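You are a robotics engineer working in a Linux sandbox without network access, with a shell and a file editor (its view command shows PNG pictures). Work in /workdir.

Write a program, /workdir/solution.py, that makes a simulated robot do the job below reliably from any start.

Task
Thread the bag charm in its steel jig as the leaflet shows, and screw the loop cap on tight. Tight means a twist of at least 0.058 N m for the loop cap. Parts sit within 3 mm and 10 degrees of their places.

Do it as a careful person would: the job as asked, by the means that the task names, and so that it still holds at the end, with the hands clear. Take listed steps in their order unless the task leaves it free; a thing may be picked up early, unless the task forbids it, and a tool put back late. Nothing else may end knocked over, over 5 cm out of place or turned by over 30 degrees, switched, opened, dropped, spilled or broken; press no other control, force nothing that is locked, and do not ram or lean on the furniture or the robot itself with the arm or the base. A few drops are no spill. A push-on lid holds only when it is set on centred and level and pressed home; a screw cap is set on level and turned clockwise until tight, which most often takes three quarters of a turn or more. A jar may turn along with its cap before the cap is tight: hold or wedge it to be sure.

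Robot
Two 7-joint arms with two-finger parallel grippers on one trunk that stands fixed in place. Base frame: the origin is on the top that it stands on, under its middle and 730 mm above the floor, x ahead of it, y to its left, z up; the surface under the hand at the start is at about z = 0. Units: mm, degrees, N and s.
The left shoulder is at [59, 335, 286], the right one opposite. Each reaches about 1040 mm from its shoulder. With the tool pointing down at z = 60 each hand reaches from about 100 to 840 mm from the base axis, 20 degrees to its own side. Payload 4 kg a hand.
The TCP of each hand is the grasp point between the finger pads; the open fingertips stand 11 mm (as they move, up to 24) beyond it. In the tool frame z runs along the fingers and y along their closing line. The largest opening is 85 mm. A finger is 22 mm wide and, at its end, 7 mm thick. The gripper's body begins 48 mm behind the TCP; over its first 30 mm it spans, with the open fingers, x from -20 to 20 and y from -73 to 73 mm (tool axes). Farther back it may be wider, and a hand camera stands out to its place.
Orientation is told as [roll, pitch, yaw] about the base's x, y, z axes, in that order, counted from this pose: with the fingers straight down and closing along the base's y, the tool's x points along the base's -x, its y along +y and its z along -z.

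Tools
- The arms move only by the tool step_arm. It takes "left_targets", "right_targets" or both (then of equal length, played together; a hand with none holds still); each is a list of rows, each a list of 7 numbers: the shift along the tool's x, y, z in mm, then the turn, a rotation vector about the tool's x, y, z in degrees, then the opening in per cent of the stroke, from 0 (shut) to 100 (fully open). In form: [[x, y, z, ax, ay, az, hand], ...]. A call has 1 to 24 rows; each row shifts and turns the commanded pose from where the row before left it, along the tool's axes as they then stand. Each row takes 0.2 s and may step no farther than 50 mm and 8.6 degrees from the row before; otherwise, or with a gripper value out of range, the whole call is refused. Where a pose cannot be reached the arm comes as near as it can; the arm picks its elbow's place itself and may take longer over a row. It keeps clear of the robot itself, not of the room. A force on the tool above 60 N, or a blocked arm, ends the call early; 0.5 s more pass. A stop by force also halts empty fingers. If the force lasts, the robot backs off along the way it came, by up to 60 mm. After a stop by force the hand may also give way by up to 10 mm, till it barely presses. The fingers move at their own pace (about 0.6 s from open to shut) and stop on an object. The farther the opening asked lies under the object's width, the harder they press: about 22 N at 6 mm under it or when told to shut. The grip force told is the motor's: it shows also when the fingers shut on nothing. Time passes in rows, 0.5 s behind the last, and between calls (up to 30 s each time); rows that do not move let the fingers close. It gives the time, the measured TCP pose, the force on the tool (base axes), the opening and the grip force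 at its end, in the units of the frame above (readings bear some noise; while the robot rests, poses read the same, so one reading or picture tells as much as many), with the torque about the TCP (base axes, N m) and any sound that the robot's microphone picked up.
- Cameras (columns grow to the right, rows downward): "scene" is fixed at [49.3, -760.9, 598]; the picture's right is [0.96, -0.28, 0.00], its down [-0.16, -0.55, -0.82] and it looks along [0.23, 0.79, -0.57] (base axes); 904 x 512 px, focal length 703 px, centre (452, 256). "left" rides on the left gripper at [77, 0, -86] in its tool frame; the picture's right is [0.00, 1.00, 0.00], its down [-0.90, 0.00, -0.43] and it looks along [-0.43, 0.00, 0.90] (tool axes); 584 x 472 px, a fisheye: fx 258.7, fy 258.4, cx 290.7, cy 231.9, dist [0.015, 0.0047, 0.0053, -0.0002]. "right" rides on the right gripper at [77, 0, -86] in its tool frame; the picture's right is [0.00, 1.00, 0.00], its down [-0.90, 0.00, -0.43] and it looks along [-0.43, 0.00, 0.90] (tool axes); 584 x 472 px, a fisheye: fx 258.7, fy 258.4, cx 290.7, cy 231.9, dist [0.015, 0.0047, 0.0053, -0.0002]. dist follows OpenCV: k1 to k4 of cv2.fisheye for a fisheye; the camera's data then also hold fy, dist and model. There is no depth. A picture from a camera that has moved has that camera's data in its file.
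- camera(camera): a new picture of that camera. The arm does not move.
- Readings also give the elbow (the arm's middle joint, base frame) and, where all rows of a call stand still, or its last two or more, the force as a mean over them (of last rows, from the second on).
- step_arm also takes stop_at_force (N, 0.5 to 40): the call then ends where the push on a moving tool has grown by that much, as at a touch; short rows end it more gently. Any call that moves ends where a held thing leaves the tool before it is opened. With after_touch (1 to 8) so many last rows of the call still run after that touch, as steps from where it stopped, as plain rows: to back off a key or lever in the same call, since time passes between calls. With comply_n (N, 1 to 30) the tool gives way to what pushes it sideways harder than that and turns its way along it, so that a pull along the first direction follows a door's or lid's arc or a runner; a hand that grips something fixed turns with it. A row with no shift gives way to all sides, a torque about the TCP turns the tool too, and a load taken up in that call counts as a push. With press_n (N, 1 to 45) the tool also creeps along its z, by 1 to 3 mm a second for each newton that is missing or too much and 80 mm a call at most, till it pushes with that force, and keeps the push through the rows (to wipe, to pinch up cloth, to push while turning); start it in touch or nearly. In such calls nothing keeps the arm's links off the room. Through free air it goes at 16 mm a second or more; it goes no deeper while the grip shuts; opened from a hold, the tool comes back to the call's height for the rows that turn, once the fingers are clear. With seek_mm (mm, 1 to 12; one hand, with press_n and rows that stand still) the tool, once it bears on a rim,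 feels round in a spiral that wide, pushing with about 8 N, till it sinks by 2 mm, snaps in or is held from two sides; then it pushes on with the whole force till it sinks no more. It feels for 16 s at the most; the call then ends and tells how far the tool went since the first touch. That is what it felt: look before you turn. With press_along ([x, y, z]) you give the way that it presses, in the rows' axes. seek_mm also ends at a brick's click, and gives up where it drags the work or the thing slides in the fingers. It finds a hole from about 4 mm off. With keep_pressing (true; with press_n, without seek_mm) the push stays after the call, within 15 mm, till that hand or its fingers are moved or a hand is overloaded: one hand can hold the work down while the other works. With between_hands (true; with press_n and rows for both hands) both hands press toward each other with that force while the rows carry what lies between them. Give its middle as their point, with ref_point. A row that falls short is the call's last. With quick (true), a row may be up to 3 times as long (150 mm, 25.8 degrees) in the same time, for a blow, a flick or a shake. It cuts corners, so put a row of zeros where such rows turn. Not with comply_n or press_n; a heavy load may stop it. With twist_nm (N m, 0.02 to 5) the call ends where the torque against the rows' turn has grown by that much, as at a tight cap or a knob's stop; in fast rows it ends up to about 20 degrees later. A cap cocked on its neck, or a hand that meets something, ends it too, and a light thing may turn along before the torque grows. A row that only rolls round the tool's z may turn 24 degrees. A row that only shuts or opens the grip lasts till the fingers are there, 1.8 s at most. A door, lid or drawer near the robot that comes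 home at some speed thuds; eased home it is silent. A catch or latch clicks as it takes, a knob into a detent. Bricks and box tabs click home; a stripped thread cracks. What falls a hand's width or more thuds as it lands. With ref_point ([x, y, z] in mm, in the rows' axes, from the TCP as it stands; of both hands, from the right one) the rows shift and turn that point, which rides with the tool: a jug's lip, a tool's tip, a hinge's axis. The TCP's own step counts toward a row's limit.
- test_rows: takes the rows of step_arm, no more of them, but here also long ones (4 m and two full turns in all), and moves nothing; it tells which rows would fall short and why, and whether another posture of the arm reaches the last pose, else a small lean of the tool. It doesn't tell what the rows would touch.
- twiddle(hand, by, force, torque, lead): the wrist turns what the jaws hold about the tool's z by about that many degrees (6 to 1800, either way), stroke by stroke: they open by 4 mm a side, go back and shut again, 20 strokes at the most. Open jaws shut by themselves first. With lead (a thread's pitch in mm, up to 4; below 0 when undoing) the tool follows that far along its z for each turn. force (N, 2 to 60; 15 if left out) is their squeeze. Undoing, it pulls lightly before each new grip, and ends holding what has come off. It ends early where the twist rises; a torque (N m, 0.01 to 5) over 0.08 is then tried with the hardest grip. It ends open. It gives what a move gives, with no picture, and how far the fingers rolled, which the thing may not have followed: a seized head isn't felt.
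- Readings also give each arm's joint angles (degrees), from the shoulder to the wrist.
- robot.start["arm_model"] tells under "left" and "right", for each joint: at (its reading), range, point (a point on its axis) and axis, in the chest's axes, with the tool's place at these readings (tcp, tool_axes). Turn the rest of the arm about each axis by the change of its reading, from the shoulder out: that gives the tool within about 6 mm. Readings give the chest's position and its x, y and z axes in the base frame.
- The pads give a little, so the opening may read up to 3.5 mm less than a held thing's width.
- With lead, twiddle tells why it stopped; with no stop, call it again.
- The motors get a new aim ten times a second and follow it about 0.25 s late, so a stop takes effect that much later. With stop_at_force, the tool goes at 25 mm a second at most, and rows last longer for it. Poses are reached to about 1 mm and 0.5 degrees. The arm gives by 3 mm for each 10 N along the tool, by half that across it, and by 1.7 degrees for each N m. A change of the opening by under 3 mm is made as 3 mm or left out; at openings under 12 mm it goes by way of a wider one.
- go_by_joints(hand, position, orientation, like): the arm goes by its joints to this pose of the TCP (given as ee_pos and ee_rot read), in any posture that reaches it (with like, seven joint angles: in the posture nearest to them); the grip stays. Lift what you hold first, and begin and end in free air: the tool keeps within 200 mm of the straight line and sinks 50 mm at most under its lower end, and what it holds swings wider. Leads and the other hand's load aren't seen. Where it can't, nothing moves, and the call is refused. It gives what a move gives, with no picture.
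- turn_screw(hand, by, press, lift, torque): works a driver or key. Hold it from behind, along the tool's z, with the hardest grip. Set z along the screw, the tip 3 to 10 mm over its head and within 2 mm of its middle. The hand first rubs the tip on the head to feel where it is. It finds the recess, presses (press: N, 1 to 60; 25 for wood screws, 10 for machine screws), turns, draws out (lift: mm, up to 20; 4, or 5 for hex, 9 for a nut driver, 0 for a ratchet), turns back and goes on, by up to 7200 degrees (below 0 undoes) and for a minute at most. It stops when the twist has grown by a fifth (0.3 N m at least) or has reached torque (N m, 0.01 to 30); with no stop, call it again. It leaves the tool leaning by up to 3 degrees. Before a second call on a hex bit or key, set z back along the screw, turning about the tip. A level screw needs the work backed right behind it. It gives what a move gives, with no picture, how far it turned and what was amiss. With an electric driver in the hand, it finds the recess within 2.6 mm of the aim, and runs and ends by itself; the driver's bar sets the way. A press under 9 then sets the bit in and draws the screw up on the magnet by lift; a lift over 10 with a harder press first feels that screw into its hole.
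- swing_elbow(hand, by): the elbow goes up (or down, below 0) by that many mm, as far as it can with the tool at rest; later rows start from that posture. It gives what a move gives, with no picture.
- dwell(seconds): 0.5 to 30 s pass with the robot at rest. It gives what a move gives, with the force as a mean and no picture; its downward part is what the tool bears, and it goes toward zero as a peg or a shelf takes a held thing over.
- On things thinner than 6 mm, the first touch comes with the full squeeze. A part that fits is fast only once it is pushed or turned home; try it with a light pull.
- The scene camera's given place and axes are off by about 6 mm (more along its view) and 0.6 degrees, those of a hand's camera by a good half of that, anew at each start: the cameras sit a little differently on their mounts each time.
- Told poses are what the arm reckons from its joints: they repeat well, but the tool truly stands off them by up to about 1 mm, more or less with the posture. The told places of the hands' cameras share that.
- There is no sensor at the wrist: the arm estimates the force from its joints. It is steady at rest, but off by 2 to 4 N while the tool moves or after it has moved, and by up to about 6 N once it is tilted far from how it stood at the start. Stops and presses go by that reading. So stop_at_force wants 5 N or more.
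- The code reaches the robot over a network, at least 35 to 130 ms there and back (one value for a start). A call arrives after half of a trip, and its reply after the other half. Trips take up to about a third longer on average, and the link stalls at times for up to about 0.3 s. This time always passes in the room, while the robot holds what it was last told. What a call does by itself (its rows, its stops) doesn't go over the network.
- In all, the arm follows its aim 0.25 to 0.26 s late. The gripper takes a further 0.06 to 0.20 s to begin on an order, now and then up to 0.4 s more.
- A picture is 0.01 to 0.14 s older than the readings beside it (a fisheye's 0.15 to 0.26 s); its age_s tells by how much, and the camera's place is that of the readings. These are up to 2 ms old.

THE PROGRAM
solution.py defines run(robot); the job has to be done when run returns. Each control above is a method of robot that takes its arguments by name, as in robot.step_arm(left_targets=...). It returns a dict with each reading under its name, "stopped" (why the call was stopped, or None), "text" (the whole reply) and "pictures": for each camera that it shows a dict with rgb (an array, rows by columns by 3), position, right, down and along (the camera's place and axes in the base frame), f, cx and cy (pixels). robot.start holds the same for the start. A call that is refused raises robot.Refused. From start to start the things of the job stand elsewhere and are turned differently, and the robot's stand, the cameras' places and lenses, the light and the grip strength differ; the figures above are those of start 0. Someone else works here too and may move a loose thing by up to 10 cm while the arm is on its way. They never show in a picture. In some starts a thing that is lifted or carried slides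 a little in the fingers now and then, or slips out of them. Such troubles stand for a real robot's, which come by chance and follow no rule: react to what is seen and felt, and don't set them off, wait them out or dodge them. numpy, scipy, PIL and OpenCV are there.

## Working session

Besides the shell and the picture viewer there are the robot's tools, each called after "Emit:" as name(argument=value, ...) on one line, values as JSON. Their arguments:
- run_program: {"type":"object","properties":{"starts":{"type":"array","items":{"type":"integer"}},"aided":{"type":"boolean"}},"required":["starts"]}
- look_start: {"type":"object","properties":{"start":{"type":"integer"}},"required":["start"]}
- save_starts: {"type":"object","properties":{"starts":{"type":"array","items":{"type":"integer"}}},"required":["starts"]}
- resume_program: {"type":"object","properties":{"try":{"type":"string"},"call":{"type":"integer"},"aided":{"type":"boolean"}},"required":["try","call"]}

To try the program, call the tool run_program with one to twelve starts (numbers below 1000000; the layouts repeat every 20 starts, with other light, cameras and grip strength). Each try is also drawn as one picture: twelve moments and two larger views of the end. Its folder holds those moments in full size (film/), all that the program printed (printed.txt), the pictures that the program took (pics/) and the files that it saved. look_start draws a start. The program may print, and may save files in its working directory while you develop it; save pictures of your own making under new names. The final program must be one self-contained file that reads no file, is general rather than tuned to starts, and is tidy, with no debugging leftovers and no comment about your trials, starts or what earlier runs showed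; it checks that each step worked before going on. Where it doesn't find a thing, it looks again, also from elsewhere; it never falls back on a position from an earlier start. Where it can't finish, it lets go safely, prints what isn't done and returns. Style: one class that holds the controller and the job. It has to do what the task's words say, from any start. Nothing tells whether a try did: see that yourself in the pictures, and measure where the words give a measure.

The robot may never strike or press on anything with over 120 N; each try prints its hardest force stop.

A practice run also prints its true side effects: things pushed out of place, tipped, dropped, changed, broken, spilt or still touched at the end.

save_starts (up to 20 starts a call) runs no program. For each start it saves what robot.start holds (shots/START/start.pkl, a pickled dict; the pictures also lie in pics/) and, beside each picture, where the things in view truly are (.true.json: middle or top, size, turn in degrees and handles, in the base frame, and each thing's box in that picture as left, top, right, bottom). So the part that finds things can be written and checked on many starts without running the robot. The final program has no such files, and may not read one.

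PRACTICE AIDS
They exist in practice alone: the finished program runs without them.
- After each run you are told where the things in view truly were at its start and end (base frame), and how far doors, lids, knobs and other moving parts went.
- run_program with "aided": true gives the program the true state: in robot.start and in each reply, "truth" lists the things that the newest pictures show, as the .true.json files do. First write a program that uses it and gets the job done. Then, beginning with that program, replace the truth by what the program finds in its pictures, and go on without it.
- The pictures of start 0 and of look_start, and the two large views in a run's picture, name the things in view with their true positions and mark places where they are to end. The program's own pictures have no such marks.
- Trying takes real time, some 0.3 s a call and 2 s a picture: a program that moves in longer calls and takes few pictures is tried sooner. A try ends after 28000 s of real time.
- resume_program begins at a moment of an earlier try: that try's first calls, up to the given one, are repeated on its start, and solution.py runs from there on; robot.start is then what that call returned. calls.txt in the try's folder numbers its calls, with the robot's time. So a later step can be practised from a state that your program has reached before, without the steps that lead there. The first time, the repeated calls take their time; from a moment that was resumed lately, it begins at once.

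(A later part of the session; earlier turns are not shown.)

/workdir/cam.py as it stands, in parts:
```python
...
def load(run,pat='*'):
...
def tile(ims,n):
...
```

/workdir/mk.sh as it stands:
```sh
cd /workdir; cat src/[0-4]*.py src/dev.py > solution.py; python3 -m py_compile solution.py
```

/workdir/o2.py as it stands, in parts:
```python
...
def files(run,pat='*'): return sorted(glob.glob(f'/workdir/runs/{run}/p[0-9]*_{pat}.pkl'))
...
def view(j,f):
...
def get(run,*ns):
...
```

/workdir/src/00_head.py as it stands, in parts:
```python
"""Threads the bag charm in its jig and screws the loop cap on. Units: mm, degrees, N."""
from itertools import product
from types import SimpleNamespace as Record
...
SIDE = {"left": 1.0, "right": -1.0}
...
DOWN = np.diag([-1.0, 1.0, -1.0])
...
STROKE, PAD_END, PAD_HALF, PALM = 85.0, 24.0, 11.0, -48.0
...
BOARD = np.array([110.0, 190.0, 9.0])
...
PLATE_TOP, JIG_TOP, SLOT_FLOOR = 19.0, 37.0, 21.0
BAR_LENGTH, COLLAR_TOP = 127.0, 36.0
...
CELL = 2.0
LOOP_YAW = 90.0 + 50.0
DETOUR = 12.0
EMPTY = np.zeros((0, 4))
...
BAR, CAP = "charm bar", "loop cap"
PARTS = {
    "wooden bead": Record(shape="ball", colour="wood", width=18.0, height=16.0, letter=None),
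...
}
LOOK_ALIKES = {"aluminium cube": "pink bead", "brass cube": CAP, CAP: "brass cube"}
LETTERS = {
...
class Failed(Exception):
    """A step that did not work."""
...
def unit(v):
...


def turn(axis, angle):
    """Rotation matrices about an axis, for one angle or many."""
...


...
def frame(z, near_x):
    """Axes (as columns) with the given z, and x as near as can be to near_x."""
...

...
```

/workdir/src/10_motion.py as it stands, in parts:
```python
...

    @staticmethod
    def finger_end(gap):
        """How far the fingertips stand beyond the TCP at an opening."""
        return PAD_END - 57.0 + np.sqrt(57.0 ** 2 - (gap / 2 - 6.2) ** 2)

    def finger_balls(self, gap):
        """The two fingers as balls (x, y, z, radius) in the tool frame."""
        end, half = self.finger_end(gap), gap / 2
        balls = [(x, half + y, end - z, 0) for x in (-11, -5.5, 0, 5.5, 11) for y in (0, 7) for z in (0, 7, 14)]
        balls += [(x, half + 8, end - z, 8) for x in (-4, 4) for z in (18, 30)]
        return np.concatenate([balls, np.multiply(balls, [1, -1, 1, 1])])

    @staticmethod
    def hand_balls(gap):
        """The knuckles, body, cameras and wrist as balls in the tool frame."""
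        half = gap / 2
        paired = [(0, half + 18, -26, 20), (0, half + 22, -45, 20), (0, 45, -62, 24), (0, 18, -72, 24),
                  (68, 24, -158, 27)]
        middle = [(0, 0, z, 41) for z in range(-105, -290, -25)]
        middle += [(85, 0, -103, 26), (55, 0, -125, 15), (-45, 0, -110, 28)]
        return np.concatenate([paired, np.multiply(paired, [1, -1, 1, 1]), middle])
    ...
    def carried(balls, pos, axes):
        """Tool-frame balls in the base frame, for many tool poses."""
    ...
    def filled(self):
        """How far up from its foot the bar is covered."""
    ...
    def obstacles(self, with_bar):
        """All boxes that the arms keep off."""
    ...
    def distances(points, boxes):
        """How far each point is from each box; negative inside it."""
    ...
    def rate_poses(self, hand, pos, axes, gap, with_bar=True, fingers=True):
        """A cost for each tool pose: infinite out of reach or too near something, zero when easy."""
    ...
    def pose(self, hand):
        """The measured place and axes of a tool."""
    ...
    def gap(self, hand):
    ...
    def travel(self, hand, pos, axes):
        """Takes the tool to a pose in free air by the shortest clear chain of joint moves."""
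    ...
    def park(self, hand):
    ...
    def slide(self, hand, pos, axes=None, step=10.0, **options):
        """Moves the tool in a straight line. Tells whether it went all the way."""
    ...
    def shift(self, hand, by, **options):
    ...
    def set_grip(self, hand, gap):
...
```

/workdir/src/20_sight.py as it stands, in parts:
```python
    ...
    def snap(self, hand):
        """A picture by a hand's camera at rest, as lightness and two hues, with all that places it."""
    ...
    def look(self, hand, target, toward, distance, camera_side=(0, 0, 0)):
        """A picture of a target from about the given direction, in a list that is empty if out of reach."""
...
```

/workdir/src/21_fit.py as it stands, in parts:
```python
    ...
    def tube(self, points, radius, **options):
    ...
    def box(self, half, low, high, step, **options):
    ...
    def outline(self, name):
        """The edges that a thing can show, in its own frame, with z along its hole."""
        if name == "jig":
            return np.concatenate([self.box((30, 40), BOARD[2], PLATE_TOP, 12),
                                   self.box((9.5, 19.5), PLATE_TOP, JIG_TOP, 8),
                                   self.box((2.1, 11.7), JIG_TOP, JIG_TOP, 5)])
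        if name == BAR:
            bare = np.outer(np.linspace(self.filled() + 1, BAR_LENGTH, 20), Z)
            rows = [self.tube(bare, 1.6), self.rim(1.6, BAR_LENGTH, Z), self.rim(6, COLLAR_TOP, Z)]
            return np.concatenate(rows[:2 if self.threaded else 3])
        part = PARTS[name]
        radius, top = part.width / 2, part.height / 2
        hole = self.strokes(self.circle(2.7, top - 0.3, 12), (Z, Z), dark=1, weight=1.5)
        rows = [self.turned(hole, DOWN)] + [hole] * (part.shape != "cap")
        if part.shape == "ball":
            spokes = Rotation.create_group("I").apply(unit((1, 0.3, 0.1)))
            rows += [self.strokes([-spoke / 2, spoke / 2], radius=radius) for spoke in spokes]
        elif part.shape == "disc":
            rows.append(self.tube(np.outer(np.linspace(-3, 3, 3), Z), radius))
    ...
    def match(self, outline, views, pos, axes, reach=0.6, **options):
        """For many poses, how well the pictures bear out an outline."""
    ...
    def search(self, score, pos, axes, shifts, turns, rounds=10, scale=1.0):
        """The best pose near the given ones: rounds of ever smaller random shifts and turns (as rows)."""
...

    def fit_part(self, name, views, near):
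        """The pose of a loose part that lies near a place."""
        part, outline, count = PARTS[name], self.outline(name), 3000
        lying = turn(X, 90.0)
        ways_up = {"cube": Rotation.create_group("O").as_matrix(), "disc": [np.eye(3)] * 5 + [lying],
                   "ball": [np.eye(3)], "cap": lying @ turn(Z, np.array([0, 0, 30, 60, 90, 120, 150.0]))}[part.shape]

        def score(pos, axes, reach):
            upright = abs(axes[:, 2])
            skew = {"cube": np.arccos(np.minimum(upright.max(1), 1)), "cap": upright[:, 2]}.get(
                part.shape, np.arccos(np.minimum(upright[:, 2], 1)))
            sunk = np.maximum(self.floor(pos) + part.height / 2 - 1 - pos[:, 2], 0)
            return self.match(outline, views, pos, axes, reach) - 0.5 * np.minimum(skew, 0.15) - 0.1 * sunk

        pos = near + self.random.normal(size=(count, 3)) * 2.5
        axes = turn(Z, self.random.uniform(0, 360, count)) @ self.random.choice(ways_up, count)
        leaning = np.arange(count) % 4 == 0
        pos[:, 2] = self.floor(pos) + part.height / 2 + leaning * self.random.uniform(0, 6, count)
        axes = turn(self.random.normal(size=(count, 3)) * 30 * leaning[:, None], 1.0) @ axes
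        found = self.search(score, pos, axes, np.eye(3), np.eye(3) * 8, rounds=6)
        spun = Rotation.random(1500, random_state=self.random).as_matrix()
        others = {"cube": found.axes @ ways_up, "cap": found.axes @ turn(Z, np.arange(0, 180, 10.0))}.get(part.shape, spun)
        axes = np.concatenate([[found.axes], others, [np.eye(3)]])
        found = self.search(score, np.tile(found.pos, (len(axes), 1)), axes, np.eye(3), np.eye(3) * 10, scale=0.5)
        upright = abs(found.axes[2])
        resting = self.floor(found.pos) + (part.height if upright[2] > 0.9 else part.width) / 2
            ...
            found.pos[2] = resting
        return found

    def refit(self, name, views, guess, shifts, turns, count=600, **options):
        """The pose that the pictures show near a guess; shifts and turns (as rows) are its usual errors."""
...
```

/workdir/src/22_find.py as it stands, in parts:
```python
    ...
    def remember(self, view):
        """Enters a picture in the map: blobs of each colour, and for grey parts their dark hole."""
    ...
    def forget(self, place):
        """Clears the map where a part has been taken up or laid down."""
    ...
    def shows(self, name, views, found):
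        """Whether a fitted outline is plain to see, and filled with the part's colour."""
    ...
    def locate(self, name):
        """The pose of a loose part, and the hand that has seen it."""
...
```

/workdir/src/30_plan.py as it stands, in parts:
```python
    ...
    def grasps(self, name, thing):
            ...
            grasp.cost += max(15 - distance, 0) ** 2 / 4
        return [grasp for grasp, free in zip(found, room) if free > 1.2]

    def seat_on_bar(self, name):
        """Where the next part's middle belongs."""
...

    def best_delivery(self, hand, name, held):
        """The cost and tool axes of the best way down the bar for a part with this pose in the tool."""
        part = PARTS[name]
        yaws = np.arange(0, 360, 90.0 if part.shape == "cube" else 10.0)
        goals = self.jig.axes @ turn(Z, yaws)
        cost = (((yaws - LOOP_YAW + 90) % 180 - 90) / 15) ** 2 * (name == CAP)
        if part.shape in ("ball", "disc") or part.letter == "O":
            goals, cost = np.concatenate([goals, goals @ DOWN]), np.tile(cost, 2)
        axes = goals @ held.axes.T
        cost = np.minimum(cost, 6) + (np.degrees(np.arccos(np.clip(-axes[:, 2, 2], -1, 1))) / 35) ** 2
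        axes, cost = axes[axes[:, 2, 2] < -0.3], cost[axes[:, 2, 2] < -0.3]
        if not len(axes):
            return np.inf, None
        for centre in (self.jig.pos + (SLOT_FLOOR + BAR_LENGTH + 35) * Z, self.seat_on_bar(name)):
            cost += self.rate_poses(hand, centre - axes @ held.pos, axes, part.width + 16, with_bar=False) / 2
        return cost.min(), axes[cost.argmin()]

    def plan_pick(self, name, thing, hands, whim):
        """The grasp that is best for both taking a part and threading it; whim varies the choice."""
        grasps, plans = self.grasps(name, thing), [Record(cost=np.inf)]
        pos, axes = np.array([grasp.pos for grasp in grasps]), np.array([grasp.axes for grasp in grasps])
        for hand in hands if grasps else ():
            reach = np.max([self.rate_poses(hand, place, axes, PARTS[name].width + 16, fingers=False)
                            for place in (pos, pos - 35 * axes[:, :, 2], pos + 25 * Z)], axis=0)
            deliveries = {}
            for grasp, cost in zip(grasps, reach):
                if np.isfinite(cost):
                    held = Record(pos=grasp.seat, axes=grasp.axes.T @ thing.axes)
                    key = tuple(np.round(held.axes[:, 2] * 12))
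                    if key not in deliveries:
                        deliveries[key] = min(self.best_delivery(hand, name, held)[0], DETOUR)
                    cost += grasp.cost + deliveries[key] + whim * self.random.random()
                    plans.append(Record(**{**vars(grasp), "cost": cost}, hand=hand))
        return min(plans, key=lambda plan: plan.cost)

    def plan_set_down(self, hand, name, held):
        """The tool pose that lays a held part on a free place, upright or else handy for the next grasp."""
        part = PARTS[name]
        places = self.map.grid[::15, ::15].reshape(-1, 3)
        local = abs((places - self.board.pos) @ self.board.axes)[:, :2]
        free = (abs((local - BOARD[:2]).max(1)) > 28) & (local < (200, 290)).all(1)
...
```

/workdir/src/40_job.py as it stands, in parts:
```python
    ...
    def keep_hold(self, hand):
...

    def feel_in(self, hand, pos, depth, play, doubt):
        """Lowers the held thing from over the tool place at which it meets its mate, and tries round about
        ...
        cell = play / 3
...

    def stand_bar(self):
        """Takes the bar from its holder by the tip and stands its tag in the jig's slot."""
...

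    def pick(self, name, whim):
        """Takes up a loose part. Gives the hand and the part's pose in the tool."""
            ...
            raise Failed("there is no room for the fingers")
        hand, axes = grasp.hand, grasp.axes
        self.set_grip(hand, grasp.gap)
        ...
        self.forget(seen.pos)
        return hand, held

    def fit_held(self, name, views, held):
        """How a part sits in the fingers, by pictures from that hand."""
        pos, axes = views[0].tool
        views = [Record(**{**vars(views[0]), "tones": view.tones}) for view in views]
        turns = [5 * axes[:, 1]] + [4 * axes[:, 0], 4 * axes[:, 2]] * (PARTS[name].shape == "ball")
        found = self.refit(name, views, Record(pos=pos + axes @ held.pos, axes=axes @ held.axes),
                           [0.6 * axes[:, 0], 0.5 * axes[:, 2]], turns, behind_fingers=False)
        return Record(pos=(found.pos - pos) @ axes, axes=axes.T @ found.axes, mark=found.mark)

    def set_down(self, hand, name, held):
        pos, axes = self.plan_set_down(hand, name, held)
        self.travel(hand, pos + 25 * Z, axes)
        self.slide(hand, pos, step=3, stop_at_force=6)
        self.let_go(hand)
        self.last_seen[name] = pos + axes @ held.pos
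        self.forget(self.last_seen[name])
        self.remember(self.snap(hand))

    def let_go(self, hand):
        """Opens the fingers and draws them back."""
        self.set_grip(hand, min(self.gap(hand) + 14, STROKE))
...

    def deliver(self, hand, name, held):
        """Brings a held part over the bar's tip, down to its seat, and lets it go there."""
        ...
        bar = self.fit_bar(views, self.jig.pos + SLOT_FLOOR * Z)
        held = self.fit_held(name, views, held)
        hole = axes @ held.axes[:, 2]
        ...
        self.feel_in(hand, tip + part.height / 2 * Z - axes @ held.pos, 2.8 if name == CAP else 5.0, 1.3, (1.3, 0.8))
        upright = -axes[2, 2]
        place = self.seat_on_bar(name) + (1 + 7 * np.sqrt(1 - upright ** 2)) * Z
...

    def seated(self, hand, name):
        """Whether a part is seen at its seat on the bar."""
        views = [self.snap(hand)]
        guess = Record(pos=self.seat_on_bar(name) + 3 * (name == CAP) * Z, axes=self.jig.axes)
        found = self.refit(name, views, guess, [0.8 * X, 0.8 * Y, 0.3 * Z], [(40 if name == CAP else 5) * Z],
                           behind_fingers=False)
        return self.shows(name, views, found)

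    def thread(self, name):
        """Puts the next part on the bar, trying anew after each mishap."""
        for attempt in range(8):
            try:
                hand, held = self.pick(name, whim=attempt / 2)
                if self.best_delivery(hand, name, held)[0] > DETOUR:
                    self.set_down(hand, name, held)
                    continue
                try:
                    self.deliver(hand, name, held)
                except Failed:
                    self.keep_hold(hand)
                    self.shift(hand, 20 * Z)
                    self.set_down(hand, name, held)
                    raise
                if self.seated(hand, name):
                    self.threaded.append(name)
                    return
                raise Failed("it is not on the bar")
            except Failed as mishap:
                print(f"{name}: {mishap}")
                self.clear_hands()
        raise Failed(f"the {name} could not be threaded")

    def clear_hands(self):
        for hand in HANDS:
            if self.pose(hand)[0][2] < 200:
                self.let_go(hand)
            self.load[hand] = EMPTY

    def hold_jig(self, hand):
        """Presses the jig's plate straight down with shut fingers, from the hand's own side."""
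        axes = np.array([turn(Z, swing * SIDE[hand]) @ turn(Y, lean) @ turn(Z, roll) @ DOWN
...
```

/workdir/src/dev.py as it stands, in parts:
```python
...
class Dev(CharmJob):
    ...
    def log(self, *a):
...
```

View /workdir/v.png

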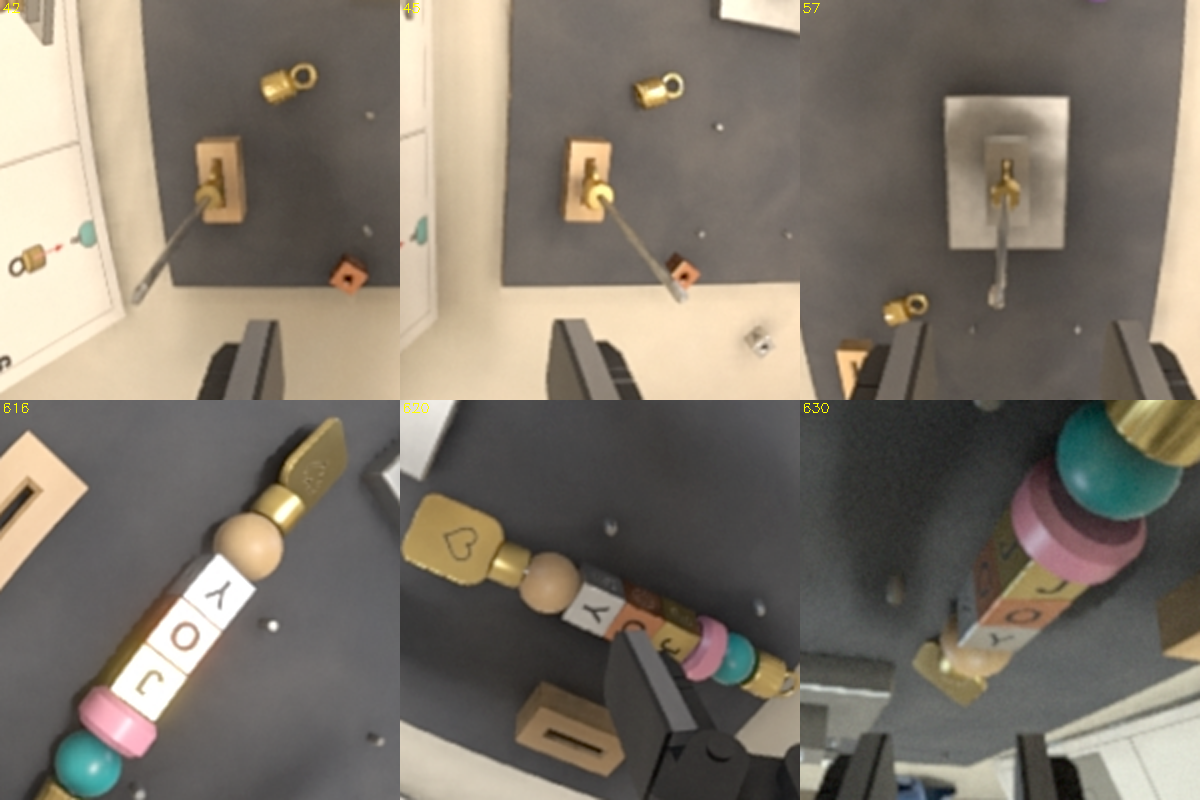

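```bash
cd /workdir && cp -r src src_018 && python3 - <<'E'
import re
def sub(f,a,b,n=1):
    s=open(f).read(); assert s.count(a)>=1,(f,a); open(f,'w').write(s.replace(a,b) if n==0 else s.replace(a,b,n))
def between(f,a,b,new):
    s=open(f).read(); i=s.index(a); k=s.index(b,i) if b else len(s); open(f,'w').write(s[:i]+new+s[k:])
open('ed.py','w').write('''
def sub(f,a,b,n=1):
    f='/workdir/src/'+f; s=open(f).read(); assert s.count(a)>=1,(f,a); open(f,'w').write(s.replace(a,b) if n==0 else s.replace(a,b,n))
def between(f,a,b,new):
    f='/workdir/src/'+f; s=open(f).read(); i=s.index(a); k=s.index(b,i+1) if b else len(s); open(f,'w').write(s[:i]+new+s[k:])
H,M,S,F,D,P,J='00_head.py','10_motion.py','20_sight.py','21_fit.py','22_find.py','30_plan.py','40_job.py'
''')
E
python3 - <<'E'
import sys; sys.path.insert(0,'/workdir')
from ed import *
between(H,'PARTS = {','LOOK_ALIKES','''Part = namedtuple("Part", "shape colour width height reversible letter", defaults=[None])
PARTS = {
    "wooden bead": Part("ball", "wood", 18.0, 16.0, True),
    "aluminium cube": Part("cube", "aluminium", 14.0, 14.0, False, "Y"),
    "copper cube": Part("cube", "copper", 14.0, 14.0, True, "O"),
    "brass cube": Part("cube", "brass", 14.0, 14.0, False, "J"),
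    "pink bead": Part("disc", "pink", 20.0, 10.0, True),
    "teal bead": Part("ball", "teal", 17.0, 15.0, True),
    CAP: Part("cap", "brass", 14.0, 14.0, False),
}
''')
sub(H,'from itertools import product','from collections import namedtuple\nfrom itertools import product')
sub(H,'LOOP_YAW = 90.0 + 50.0\nDETOUR = 12.0','LOOP_YAW = 90.0 + 55.0\nDETOUR = 9.0')

sub(F,'''            rows = [self.tube(bare, 1.6), self.rim(1.6, BAR_LENGTH, Z), self.rim(6, COLLAR_TOP, Z)]
            return np.concatenate(rows[:2 if self.threaded else 3])
''','''            below = self.rim(6, COLLAR_TOP, Z)
            if self.threaded:
                below = self.outline(self.threaded[-1])
                below[:, 2] += self.filled() - PARTS[self.threaded[-1]].height / 2
                below[:, 3:6] /= 4
            return np.concatenate([self.tube(bare, 1.6), self.rim(1.6, BAR_LENGTH, Z), below])
''')
between(F,'    def fit_part','        pos = near +','''    @staticmethod
    def ways_up(part):
        """The axes with which a part can rest on a level floor, but for its yaw."""
        lying = list(turn(X, 90.0) @ turn(Z, np.arange(0, 360, 30.0)))
        return np.array({"cube": Rotation.create_group("O").as_matrix(), "ball": [np.eye(3), DOWN],
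                         "disc": [np.eye(3), DOWN] * 12 + lying, "cap": [np.eye(3), lying[0]] * 4 + lying}[part.shape])

    def fit_part(self, name, views, near):
        """The pose of a loose part that lies near a place."""
        part, outline, count = PARTS[name], self.outline(name), 3000
        ways_up = self.ways_up(part)

        def score(pos, axes, reach):
            up = abs(axes[:, 2])
            level = up.max(1) if part.shape == "cube" else np.maximum(up[:, 2], np.hypot(*up.T[:2]) * (name == CAP))
            skew = np.minimum(np.arccos(np.minimum(level, 1)), 0.15)
            sunk = np.maximum(self.floor(pos) + part.height / 2 - 1 - pos[:, 2], 0)
            return self.match(outline, views, pos, axes, reach) - 0.5 * skew - 0.1 * sunk

''')

between(P,'    def best_delivery',None,'''    def best_delivery(self, hand, name, held):
        """The cost and tool axes of the best way down the bar for a part with this pose in the tool."""
        part = PARTS[name]
        yaws = np.arange(0, 360, 90.0 if part.shape == "cube" else 10.0)
        goals = self.jig.axes @ turn(Z, yaws)
        cost = (((yaws - LOOP_YAW + 90) % 180 - 90) / 10) ** 2 * (name == CAP)
        if part.reversible:
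            goals, cost = np.concatenate([goals, goals @ DOWN]), np.tile(cost, 2)
        axes = goals @ held.axes.T
        cost = np.minimum(cost, 1.5 * DETOUR) + (np.degrees(np.arccos(np.clip(-axes[:, 2, 2], -1, 1))) / 35) ** 2
        axes, cost = axes[axes[:, 2, 2] < -0.3], cost[axes[:, 2, 2] < -0.3]
        if not len(axes):
            return np.inf, None
        for centre in (self.jig.pos + (SLOT_FLOOR + BAR_LENGTH + 35) * Z, self.seat_on_bar(name)):
            cost += self.rate_poses(hand, centre - axes @ held.pos, axes, part.width + 16, with_bar=False) / 2
        return cost.min(), axes[cost.argmin()]

    @staticmethod
    def detour(name, held):
        """The cost of laying a part down from this pose in the tool, upright or on its side, and taking it anew."""
        top = abs(held.axes[2, 2]) if PARTS[name].reversible else -held.axes[2, 2]
        lean = np.degrees(np.arccos(np.clip(top, -1, 1)))
        return min([steps * DETOUR + (tilt / 35) ** 2 for steps, tilt in ((1, lean), (2, lean - 90)) if tilt < 62],
                   default=4 * DETOUR)

    def plan_pick(self, name, thing, hands, whim):
        """The grasp that is best for both taking a part and threading it; whim varies the choice."""
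        grasps, plans = self.grasps(name, thing), [Record(cost=np.inf)]
        pos, axes = np.array([grasp.pos for grasp in grasps]), np.array([grasp.axes for grasp in grasps])
        for hand in hands if grasps else ():
            reach = np.max([self.rate_poses(hand, place, axes, PARTS[name].width + 16, fingers=False)
                            for place in (pos, pos - 35 * axes[:, :, 2], pos + 25 * Z)], axis=0)
            onward = {}
            for grasp, cost in zip(grasps, reach):
                if np.isfinite(cost):
                    held = Record(pos=grasp.seat, axes=grasp.axes.T @ thing.axes)
                    key = tuple(np.round(held.axes[:, 2] * 12))
                    if key not in onward:
                        onward[key] = min(self.best_delivery(hand, name, held)[0], self.detour(name, held))
                    cost += grasp.cost + onward[key] + whim * self.random.random()
                    plans.append(Record(**{**vars(grasp), "cost": cost}, hand=hand))
        return min(plans, key=lambda plan: plan.cost)

    def free_places(self, near):
        """Places with much room round them, on the table or on the board, the nearest first."""
        places = self.map.grid[::18, ::18].reshape(-1, 3)
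        local = abs((places - self.board.pos) @ self.board.axes)[:, :2]
        free = (abs((local - BOARD[:2]).max(1)) > 32) & (local < (200, 290)).all(1)
        free &= self.distances(places + 50 * Z, self.obstacles(True)).min(1) > 49
        free &= np.linalg.norm(places[:, None] - self.clutter(1000 * Z), axis=2).min(1) > 50
        return sorted(places[free], key=lambda place: np.linalg.norm(place - near))

    def plan_set_down(self, hand, name, held):
        """The tool pose that lays a held part on a free place, upright or else handy for the next grasp."""
        part, tips, options = PARTS[name], self.finger_balls(self.gap(hand)), []
        places = self.free_places(self.pose(hand)[0])[:30]
        yaws = np.arange(0, 90 if part.shape == "cube" else 360, 30.0)
        for way_up, yawed in product(np.unique(self.ways_up(part), axis=0), turn(Z, yaws)):
            goal = yawed @ way_up
            axes, top = goal @ held.axes.T, goal[:, 2] * (-1 if part.reversible and goal[2, 2] < -0.5 else 1)
            if axes[2, 2] < -0.42 and (top[2] > -0.5 or axes[2, 2] < -0.85):
                rest = (part.height if abs(top[2]) > 0.5 else part.width) / 2 + 0.5
                drop = max((tips[:, 3] - (tips[:, :3] - held.pos) @ axes[2]).max() + 1 - rest, 0)
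                cost = -DETOUR * top[2] + 3 * axes[2, 2] + drop / 5
                again = frame(-1.01 * Z - top, goal[:, 0] if abs(top[2]) > 0.5 else top)
                options += [(place + (rest + drop) * Z, axes, again, cost + rank / 15)
                            for rank, place in enumerate(places)]
        if options:
            middles, axes, again, cost = map(np.array, zip(*options))
            pos = middles - axes @ held.pos
            cost += self.rate_poses(hand, pos, axes, part.width + 16, fingers=False)
            regrasps = [self.rate_poses(hand, middles - 20 * again[:, :, 2], again @ turn(Z, roll), 30, fingers=False)
                        for roll in (0.0, 180.0)]
            cost += np.minimum(np.minimum(*regrasps), 2 * DETOUR)
            if np.isfinite(cost.min()):
                return pos[cost.argmin()], axes[cost.argmin()]
        raise Failed(f"no place to lay the {name} down")

    def plan_nudge(self, name, thing):
        """The stroke of shut fingertips that best pushes a part out of a tight spot."""
        floor, strokes = self.floor(thing.pos), []
        middle = (thing.pos + 5 * (name == CAP) * thing.axes[:, 2]) * (1, 1, 0)
        walls = [box for box in self.obstacles(True) if box[3][2] > floor]
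        clutter, tips = self.clutter(middle + thing.pos[2] * Z), self.finger_balls(3)
        for yawed in turn(Z, np.arange(0, 360, 15.0)):
            way = yawed[:, 1]
            path = middle + np.outer(np.linspace(0, 28, 8), way) + (floor + 4) * Z
            room = self.distances(path, walls).min(1)
            overhead = self.distances(path[-1:] + 80 * Z, walls).min()
            crowding = max(26 - np.linalg.norm(np.vstack([path, path - 22 * way])[:, None] - clutter, axis=2).min(), 0)
            cost = crowding - min(room[-1], 30) / 3 - min(overhead, 110) / 10 + 6 * (self.floor(path[-1] + 12 * way) != floor)
            if room.min() < min(room[0], 12):
                continue
            for lean, roll, height in product((0.0, 20.0, -12.0, -25.0), (0.0, 180.0),
                                              (floor + 2, 2 * thing.pos[2] - floor - 3.2)):
                axes = yawed @ turn(X, -lean) @ turn(Z, roll) @ DOWN
                start = middle - 24 * way + (height + 8.5 * abs(axes[2, 1])) * Z - PAD_END * axes[:, 2]
                swept = self.carried(tips, start + np.outer(np.linspace(0, 38, 8), way), [axes] * 8)
                if self.distances(swept[..., :3].reshape(-1, 3), walls).min() > 0.7:
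                    strokes.append(Record(pos=start, axes=axes, way=38 * way,
                                          cost=cost + abs(lean) / 15 + (height - floor) / 6))
        plans = [(stroke.cost + self.rate_poses(hand, [stroke.pos, stroke.pos + stroke.way, stroke.pos + 30 * Z],
                                                [stroke.axes] * 3, 3, fingers=False).max(), hand, stroke)
                 for hand in HANDS for stroke in strokes]
        cost, hand, stroke = min(plans, key=lambda plan: plan[0], default=(np.inf, None, None))
        if np.isinf(cost):
            raise Failed("there is no room for the fingers")
        return hand, stroke
''')
sub(P,'- 1.8\n','- 1.5\n')
sub(P,'free > 1.2]','free > 1.1]')

between(J,'    def feel_in','    def stand_bar','''    def peck(self, hand, pos, depth):
        """Lowers the held thing through a tool place until it meets something. Gives how far down the tool came."""
        self.slide(hand, np.array([*pos[:2], max(self.aim[hand][0][2], pos[2] + 6)]), step=5)
        self.slide(hand, pos - (depth + 4) * Z, step=1, stop_at_force=6)
        self.keep_hold(hand)
        return self.pose(hand)[0]

    def feel_in(self, hand, pos, depth, play, doubt, first=None):
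        """Lowers the held thing from over the tool place at which it meets its mate, and tries round about until it
        sinks in by the depth. Play is how far off it may be, doubt how far off it likely is along the tool's x and
        y. First is the offset of a try that is meant to miss, and so to tell the true height of the rim."""
        offsets = play / 3 * np.stack(np.meshgrid(*[np.arange(-16, 17)] * 2, 0), -1)[:, :, 0]
        level = frame(Z, np.cross(self.aim[hand][1][:, 1], Z))
        chance = (1 + (((offsets @ level)[..., :2] / doubt) ** 2).sum(-1)) ** -2
        rim, lag = pos[2], np.zeros(3)
        self.slide(hand, pos + 11 * Z)
        for offset in [first] + [None] * 12:
            if offset is None:
                offset = offsets.reshape(-1, 3)[ndimage.gaussian_filter(chance, 1.7, mode="constant").argmax()]
            reached = self.peck(hand, np.array([*(pos + offset - lag)[:2], rim]), depth)
            if reached[2] < rim - depth:
                return
            if reached[2] > rim + 2.5:
                chance = np.sqrt(chance)
            rim, lag = max(rim, reached[2]), (lag + reached - self.aim[hand][0]) / 2
            chance *= 1 - 0.95 * np.exp(-(np.linalg.norm((offsets + pos - reached)[..., :2], axis=-1) / play) ** 4)
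            self.slide(hand, np.array([*self.aim[hand][0][:2], rim + 6]), step=5)
        raise Failed("it does not go in")

''')
between(J,'    def pick(','        hand, axes = grasp.hand','''    def nudge(self, name, thing):
        hand, stroke = self.plan_nudge(name, thing)
        self.set_grip(hand, 3)
        self.travel(hand, stroke.pos + 30 * Z, stroke.axes)
        self.shift(hand, -12 * Z)
        if self.slide(hand, stroke.pos, step=3, stop_at_force=6):
            self.shift(hand, stroke.way, step=2, stop_at_force=6)
        self.shift(hand, 40 * Z)
        self.forget(thing.pos)
        self.note_place(hand, name, thing.pos + 0.75 * stroke.way)

    def note_place(self, hand, name, place):
        """Enters a part that has just been moved in the map."""
        self.last_seen[name] = place
        self.forget(place)
        self.set_grip(hand, STROKE)
        self.remember(self.snap(hand))

    def pick(self, name, thing, grasp):
        """Takes up a loose part. Gives its pose in the tool."""
''')
sub(J,'        return hand, held\n','        return held\n')
between(J,'    def fit_held','    def let_go','''    def fit_held(self, name, views, held):
        """How a part sits in the fingers, by pictures from that hand: as it was taken, or slid down a little."""
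        pos, axes = views[0].tool
        views = [Record(**{**vars(views[0]), "tones": view.tones}) for view in views]
        turns = [5 * axes[:, 1], 4 * axes[:, 0], 4 * axes[:, 2]] if PARTS[name].shape == "ball" else [2.5 * axes[:, 1]]
        across, _, down = frame(np.cross(np.cross(Z, axes[:, 1]), axes[:, 1]), np.cross(Z, axes[:, 1])).T
        found = max((self.refit(name, views, Record(pos=pos + axes @ held.pos + slid * down, axes=axes @ held.axes),
                                [0.6 * across, (0.5 + slid / 3) * down], turns, behind_fingers=False)
                     for slid in (0.0, 4.5)), key=lambda fit: fit.mark)
        return Record(pos=(found.pos - pos) @ axes, axes=axes.T @ found.axes, mark=found.mark)

    def set_down(self, hand, name, held):
        pos, axes = self.plan_set_down(hand, name, held)
        self.travel(hand, pos + 25 * Z, axes)
        self.keep_hold(hand)
        self.slide(hand, pos, step=3, stop_at_force=6)
        self.let_go(hand)
        self.note_place(hand, name, pos + axes @ held.pos)

''')
between(J,'        held = self.fit_held(name, views, held)','        upright = -axes[2, 2]','''        if bar.mark < 0.6:
            raise Failed("the bar's tip is not to be seen")
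        held = self.fit_held(name, views, held)
        if held.mark < 1.1:
            raise Failed("it has shifted in the fingers")
        hole = axes @ held.axes[:, 2]
        slant = np.degrees(np.cross(hole * np.sign(hole[2]), Z))
        if np.linalg.norm(slant) > (6 if part.shape == "ball" else 10):
            axes = turn(slant, 1.0) @ axes
            self.slide(hand, high - axes @ held.pos, axes)
        tip = bar.pos + BAR_LENGTH * bar.axes[:, 2]
        meeting = tip + part.height / 2 * Z - axes @ held.pos
        if name == CAP:
            self.feel_in(hand, meeting, 3.2, 1.3, (1.3, 0.8), first=4.5 * unit(axes[:, 1] * (1, 1, 0)))
        else:
            self.feel_in(hand, meeting, 5.0, 1.3, (1.3, 0.8))
''')
between(J,'    def seated','    def clear_hands','''    def seated(self, hand, name):
        """Whether a part is seen at its seat on the bar, from one side or another."""
        guess = Record(pos=self.seat_on_bar(name) + 3 * (name == CAP) * Z, axes=self.jig.axes)
        for aside in (0.5, 1.5, -0.5):
            views = self.look(hand, guess.pos, unit((-0.6, aside * SIDE[hand], 1)), 200)
            if views and self.shows(name, views, self.refit(name, views, guess, [0.8 * X, 0.8 * Y, 0.3 * Z],
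                                                            [(40 if name == CAP else 5) * Z], behind_fingers=False)):
                return True
        return False

    def advance(self, name, mishaps):
        """Takes a loose part a step on: out of a tight spot, onto another side, or onto the bar."""
        thing, hand = self.locate(name)
        grasp = self.plan_pick(name, thing, [hand], mishaps)
        if grasp.cost > 3 or mishaps:
            self.park(hand)
            grasp = self.plan_pick(name, thing, HANDS, mishaps)
        if np.isinf(grasp.cost) or mishaps > 2 and self.random.random() < 0.4:
            self.nudge(name, thing)
            return
        hand, held = grasp.hand, self.pick(name, thing, grasp)
        if self.best_delivery(hand, name, held)[0] <= self.detour(name, held):
            try:
                self.deliver(hand, name, held)
            except Failed as mishap:
                print(f"{name}: {mishap}")
                if self.gap(hand) > 1.5:
                    self.shift(hand, 20 * Z)
                    self.set_down(hand, name, held)
                    raise Failed("it has been laid down again") from None
                self.let_go(hand)
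            if not self.seated(hand, name):
                raise Failed("it is not on the bar")
            self.threaded.append(name)
        else:
            self.set_down(hand, name, held)

    def thread(self, name):
        """Puts the next part on the bar, trying anew after each mishap."""
        mishaps = 0
        for _ in range(16):
            try:
                self.advance(name, mishaps)
            except Failed as mishap:
                print(f"{name}: {mishap}")
                mishaps += 1
                self.clear_hands()
            if name in self.threaded:
                return
        raise Failed(f"the {name} could not be threaded")

''')
E
cat > t_nudge.py <<'E'
from o2 import *
import re
for run,name in (('018_start3','aluminium cube'),('018_start5',CAP),('018_start7','aluminium cube'),('018_start8','aluminium cube')):
    l=[l for l in open(f'runs/{run}/log.txt') if 'fit '+name in l][-1]
    ns=eval(re.search(r'\[.*?\]',l)[0]); near=np.array(re.findall(r'\[(.*?)\]',l)[1].split(),float)
    j,vs=get(run,*ns)
    for f in files(run,'look_around')[:8]: j.remember(view(j,f))
    th=j.fit_part(name,vs,near)
    j.state=pickle.load(open(files(run)[1],'rb'))['last']
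    t=time.time(); g=j.plan_pick(name,th,HANDS,0); t1=time.time(); h,s=j.plan_nudge(name,th)
    print(run,th.pos-j.board.pos,g.cost,h,s.pos-j.board.pos,s.way,s.axes[:,2],s.cost,t1-t,time.time()-t1)
E
python3 t_nudge.py
```

```text
018_start3 [ -58.06 -199.73    7.  ] 23.608771768598164 left [ -51.85 -176.54   34.8 ] [ -9.84 -36.71   0.  ] [ 0.  0. -1.] -16.55226249694824 0.1468524932861328 0.31711697578430176
018_start5 [ -95.1  -207.19    7.  ] inf left [-100.1  -183.36   34.8 ] [ -0. -38.   0.] [ 0.  0. -1.] -16.96060676574707 0.22831988334655762 0.42488837242126465
018_start7 [-124.52   34.98    7.  ] inf right [-113.35   23.81   36.26] [-26.87  26.87   0.  ] [ 0.24 -0.24 -0.94] -13.256730906168618 0.16355252265930176 0.4247915744781494
018_start8 [-61.24 204.54   7.  ] inf right [-61.24 175.55  36.04] [ 0. 38.  0.] [ 0.    0.21 -0.98] -16.02497329711914 0.14270401000976562 0.2713465690612793
```

```bash
cd /workdir && python3 - <<'E'
from ed import *
sub(P,'''            for lean, roll, height in product((0.0, 20.0, -12.0, -25.0), (0.0, 180.0),
                                              (floor + 2, 2 * thing.pos[2] - floor - 3.2)):''','''            for lean, roll, height in product((0.0, 20.0, -12.0, -25.0), (0.0, 180.0), heights):''')
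sub(P,'''        walls = [box''','''        heights = floor + 2, 2 * thing.pos[2] - floor - 3.7, 2 * thing.pos[2] - floor - 2.7
        walls = [box''')
E
sh mk.sh
```

```text
(no output)
```

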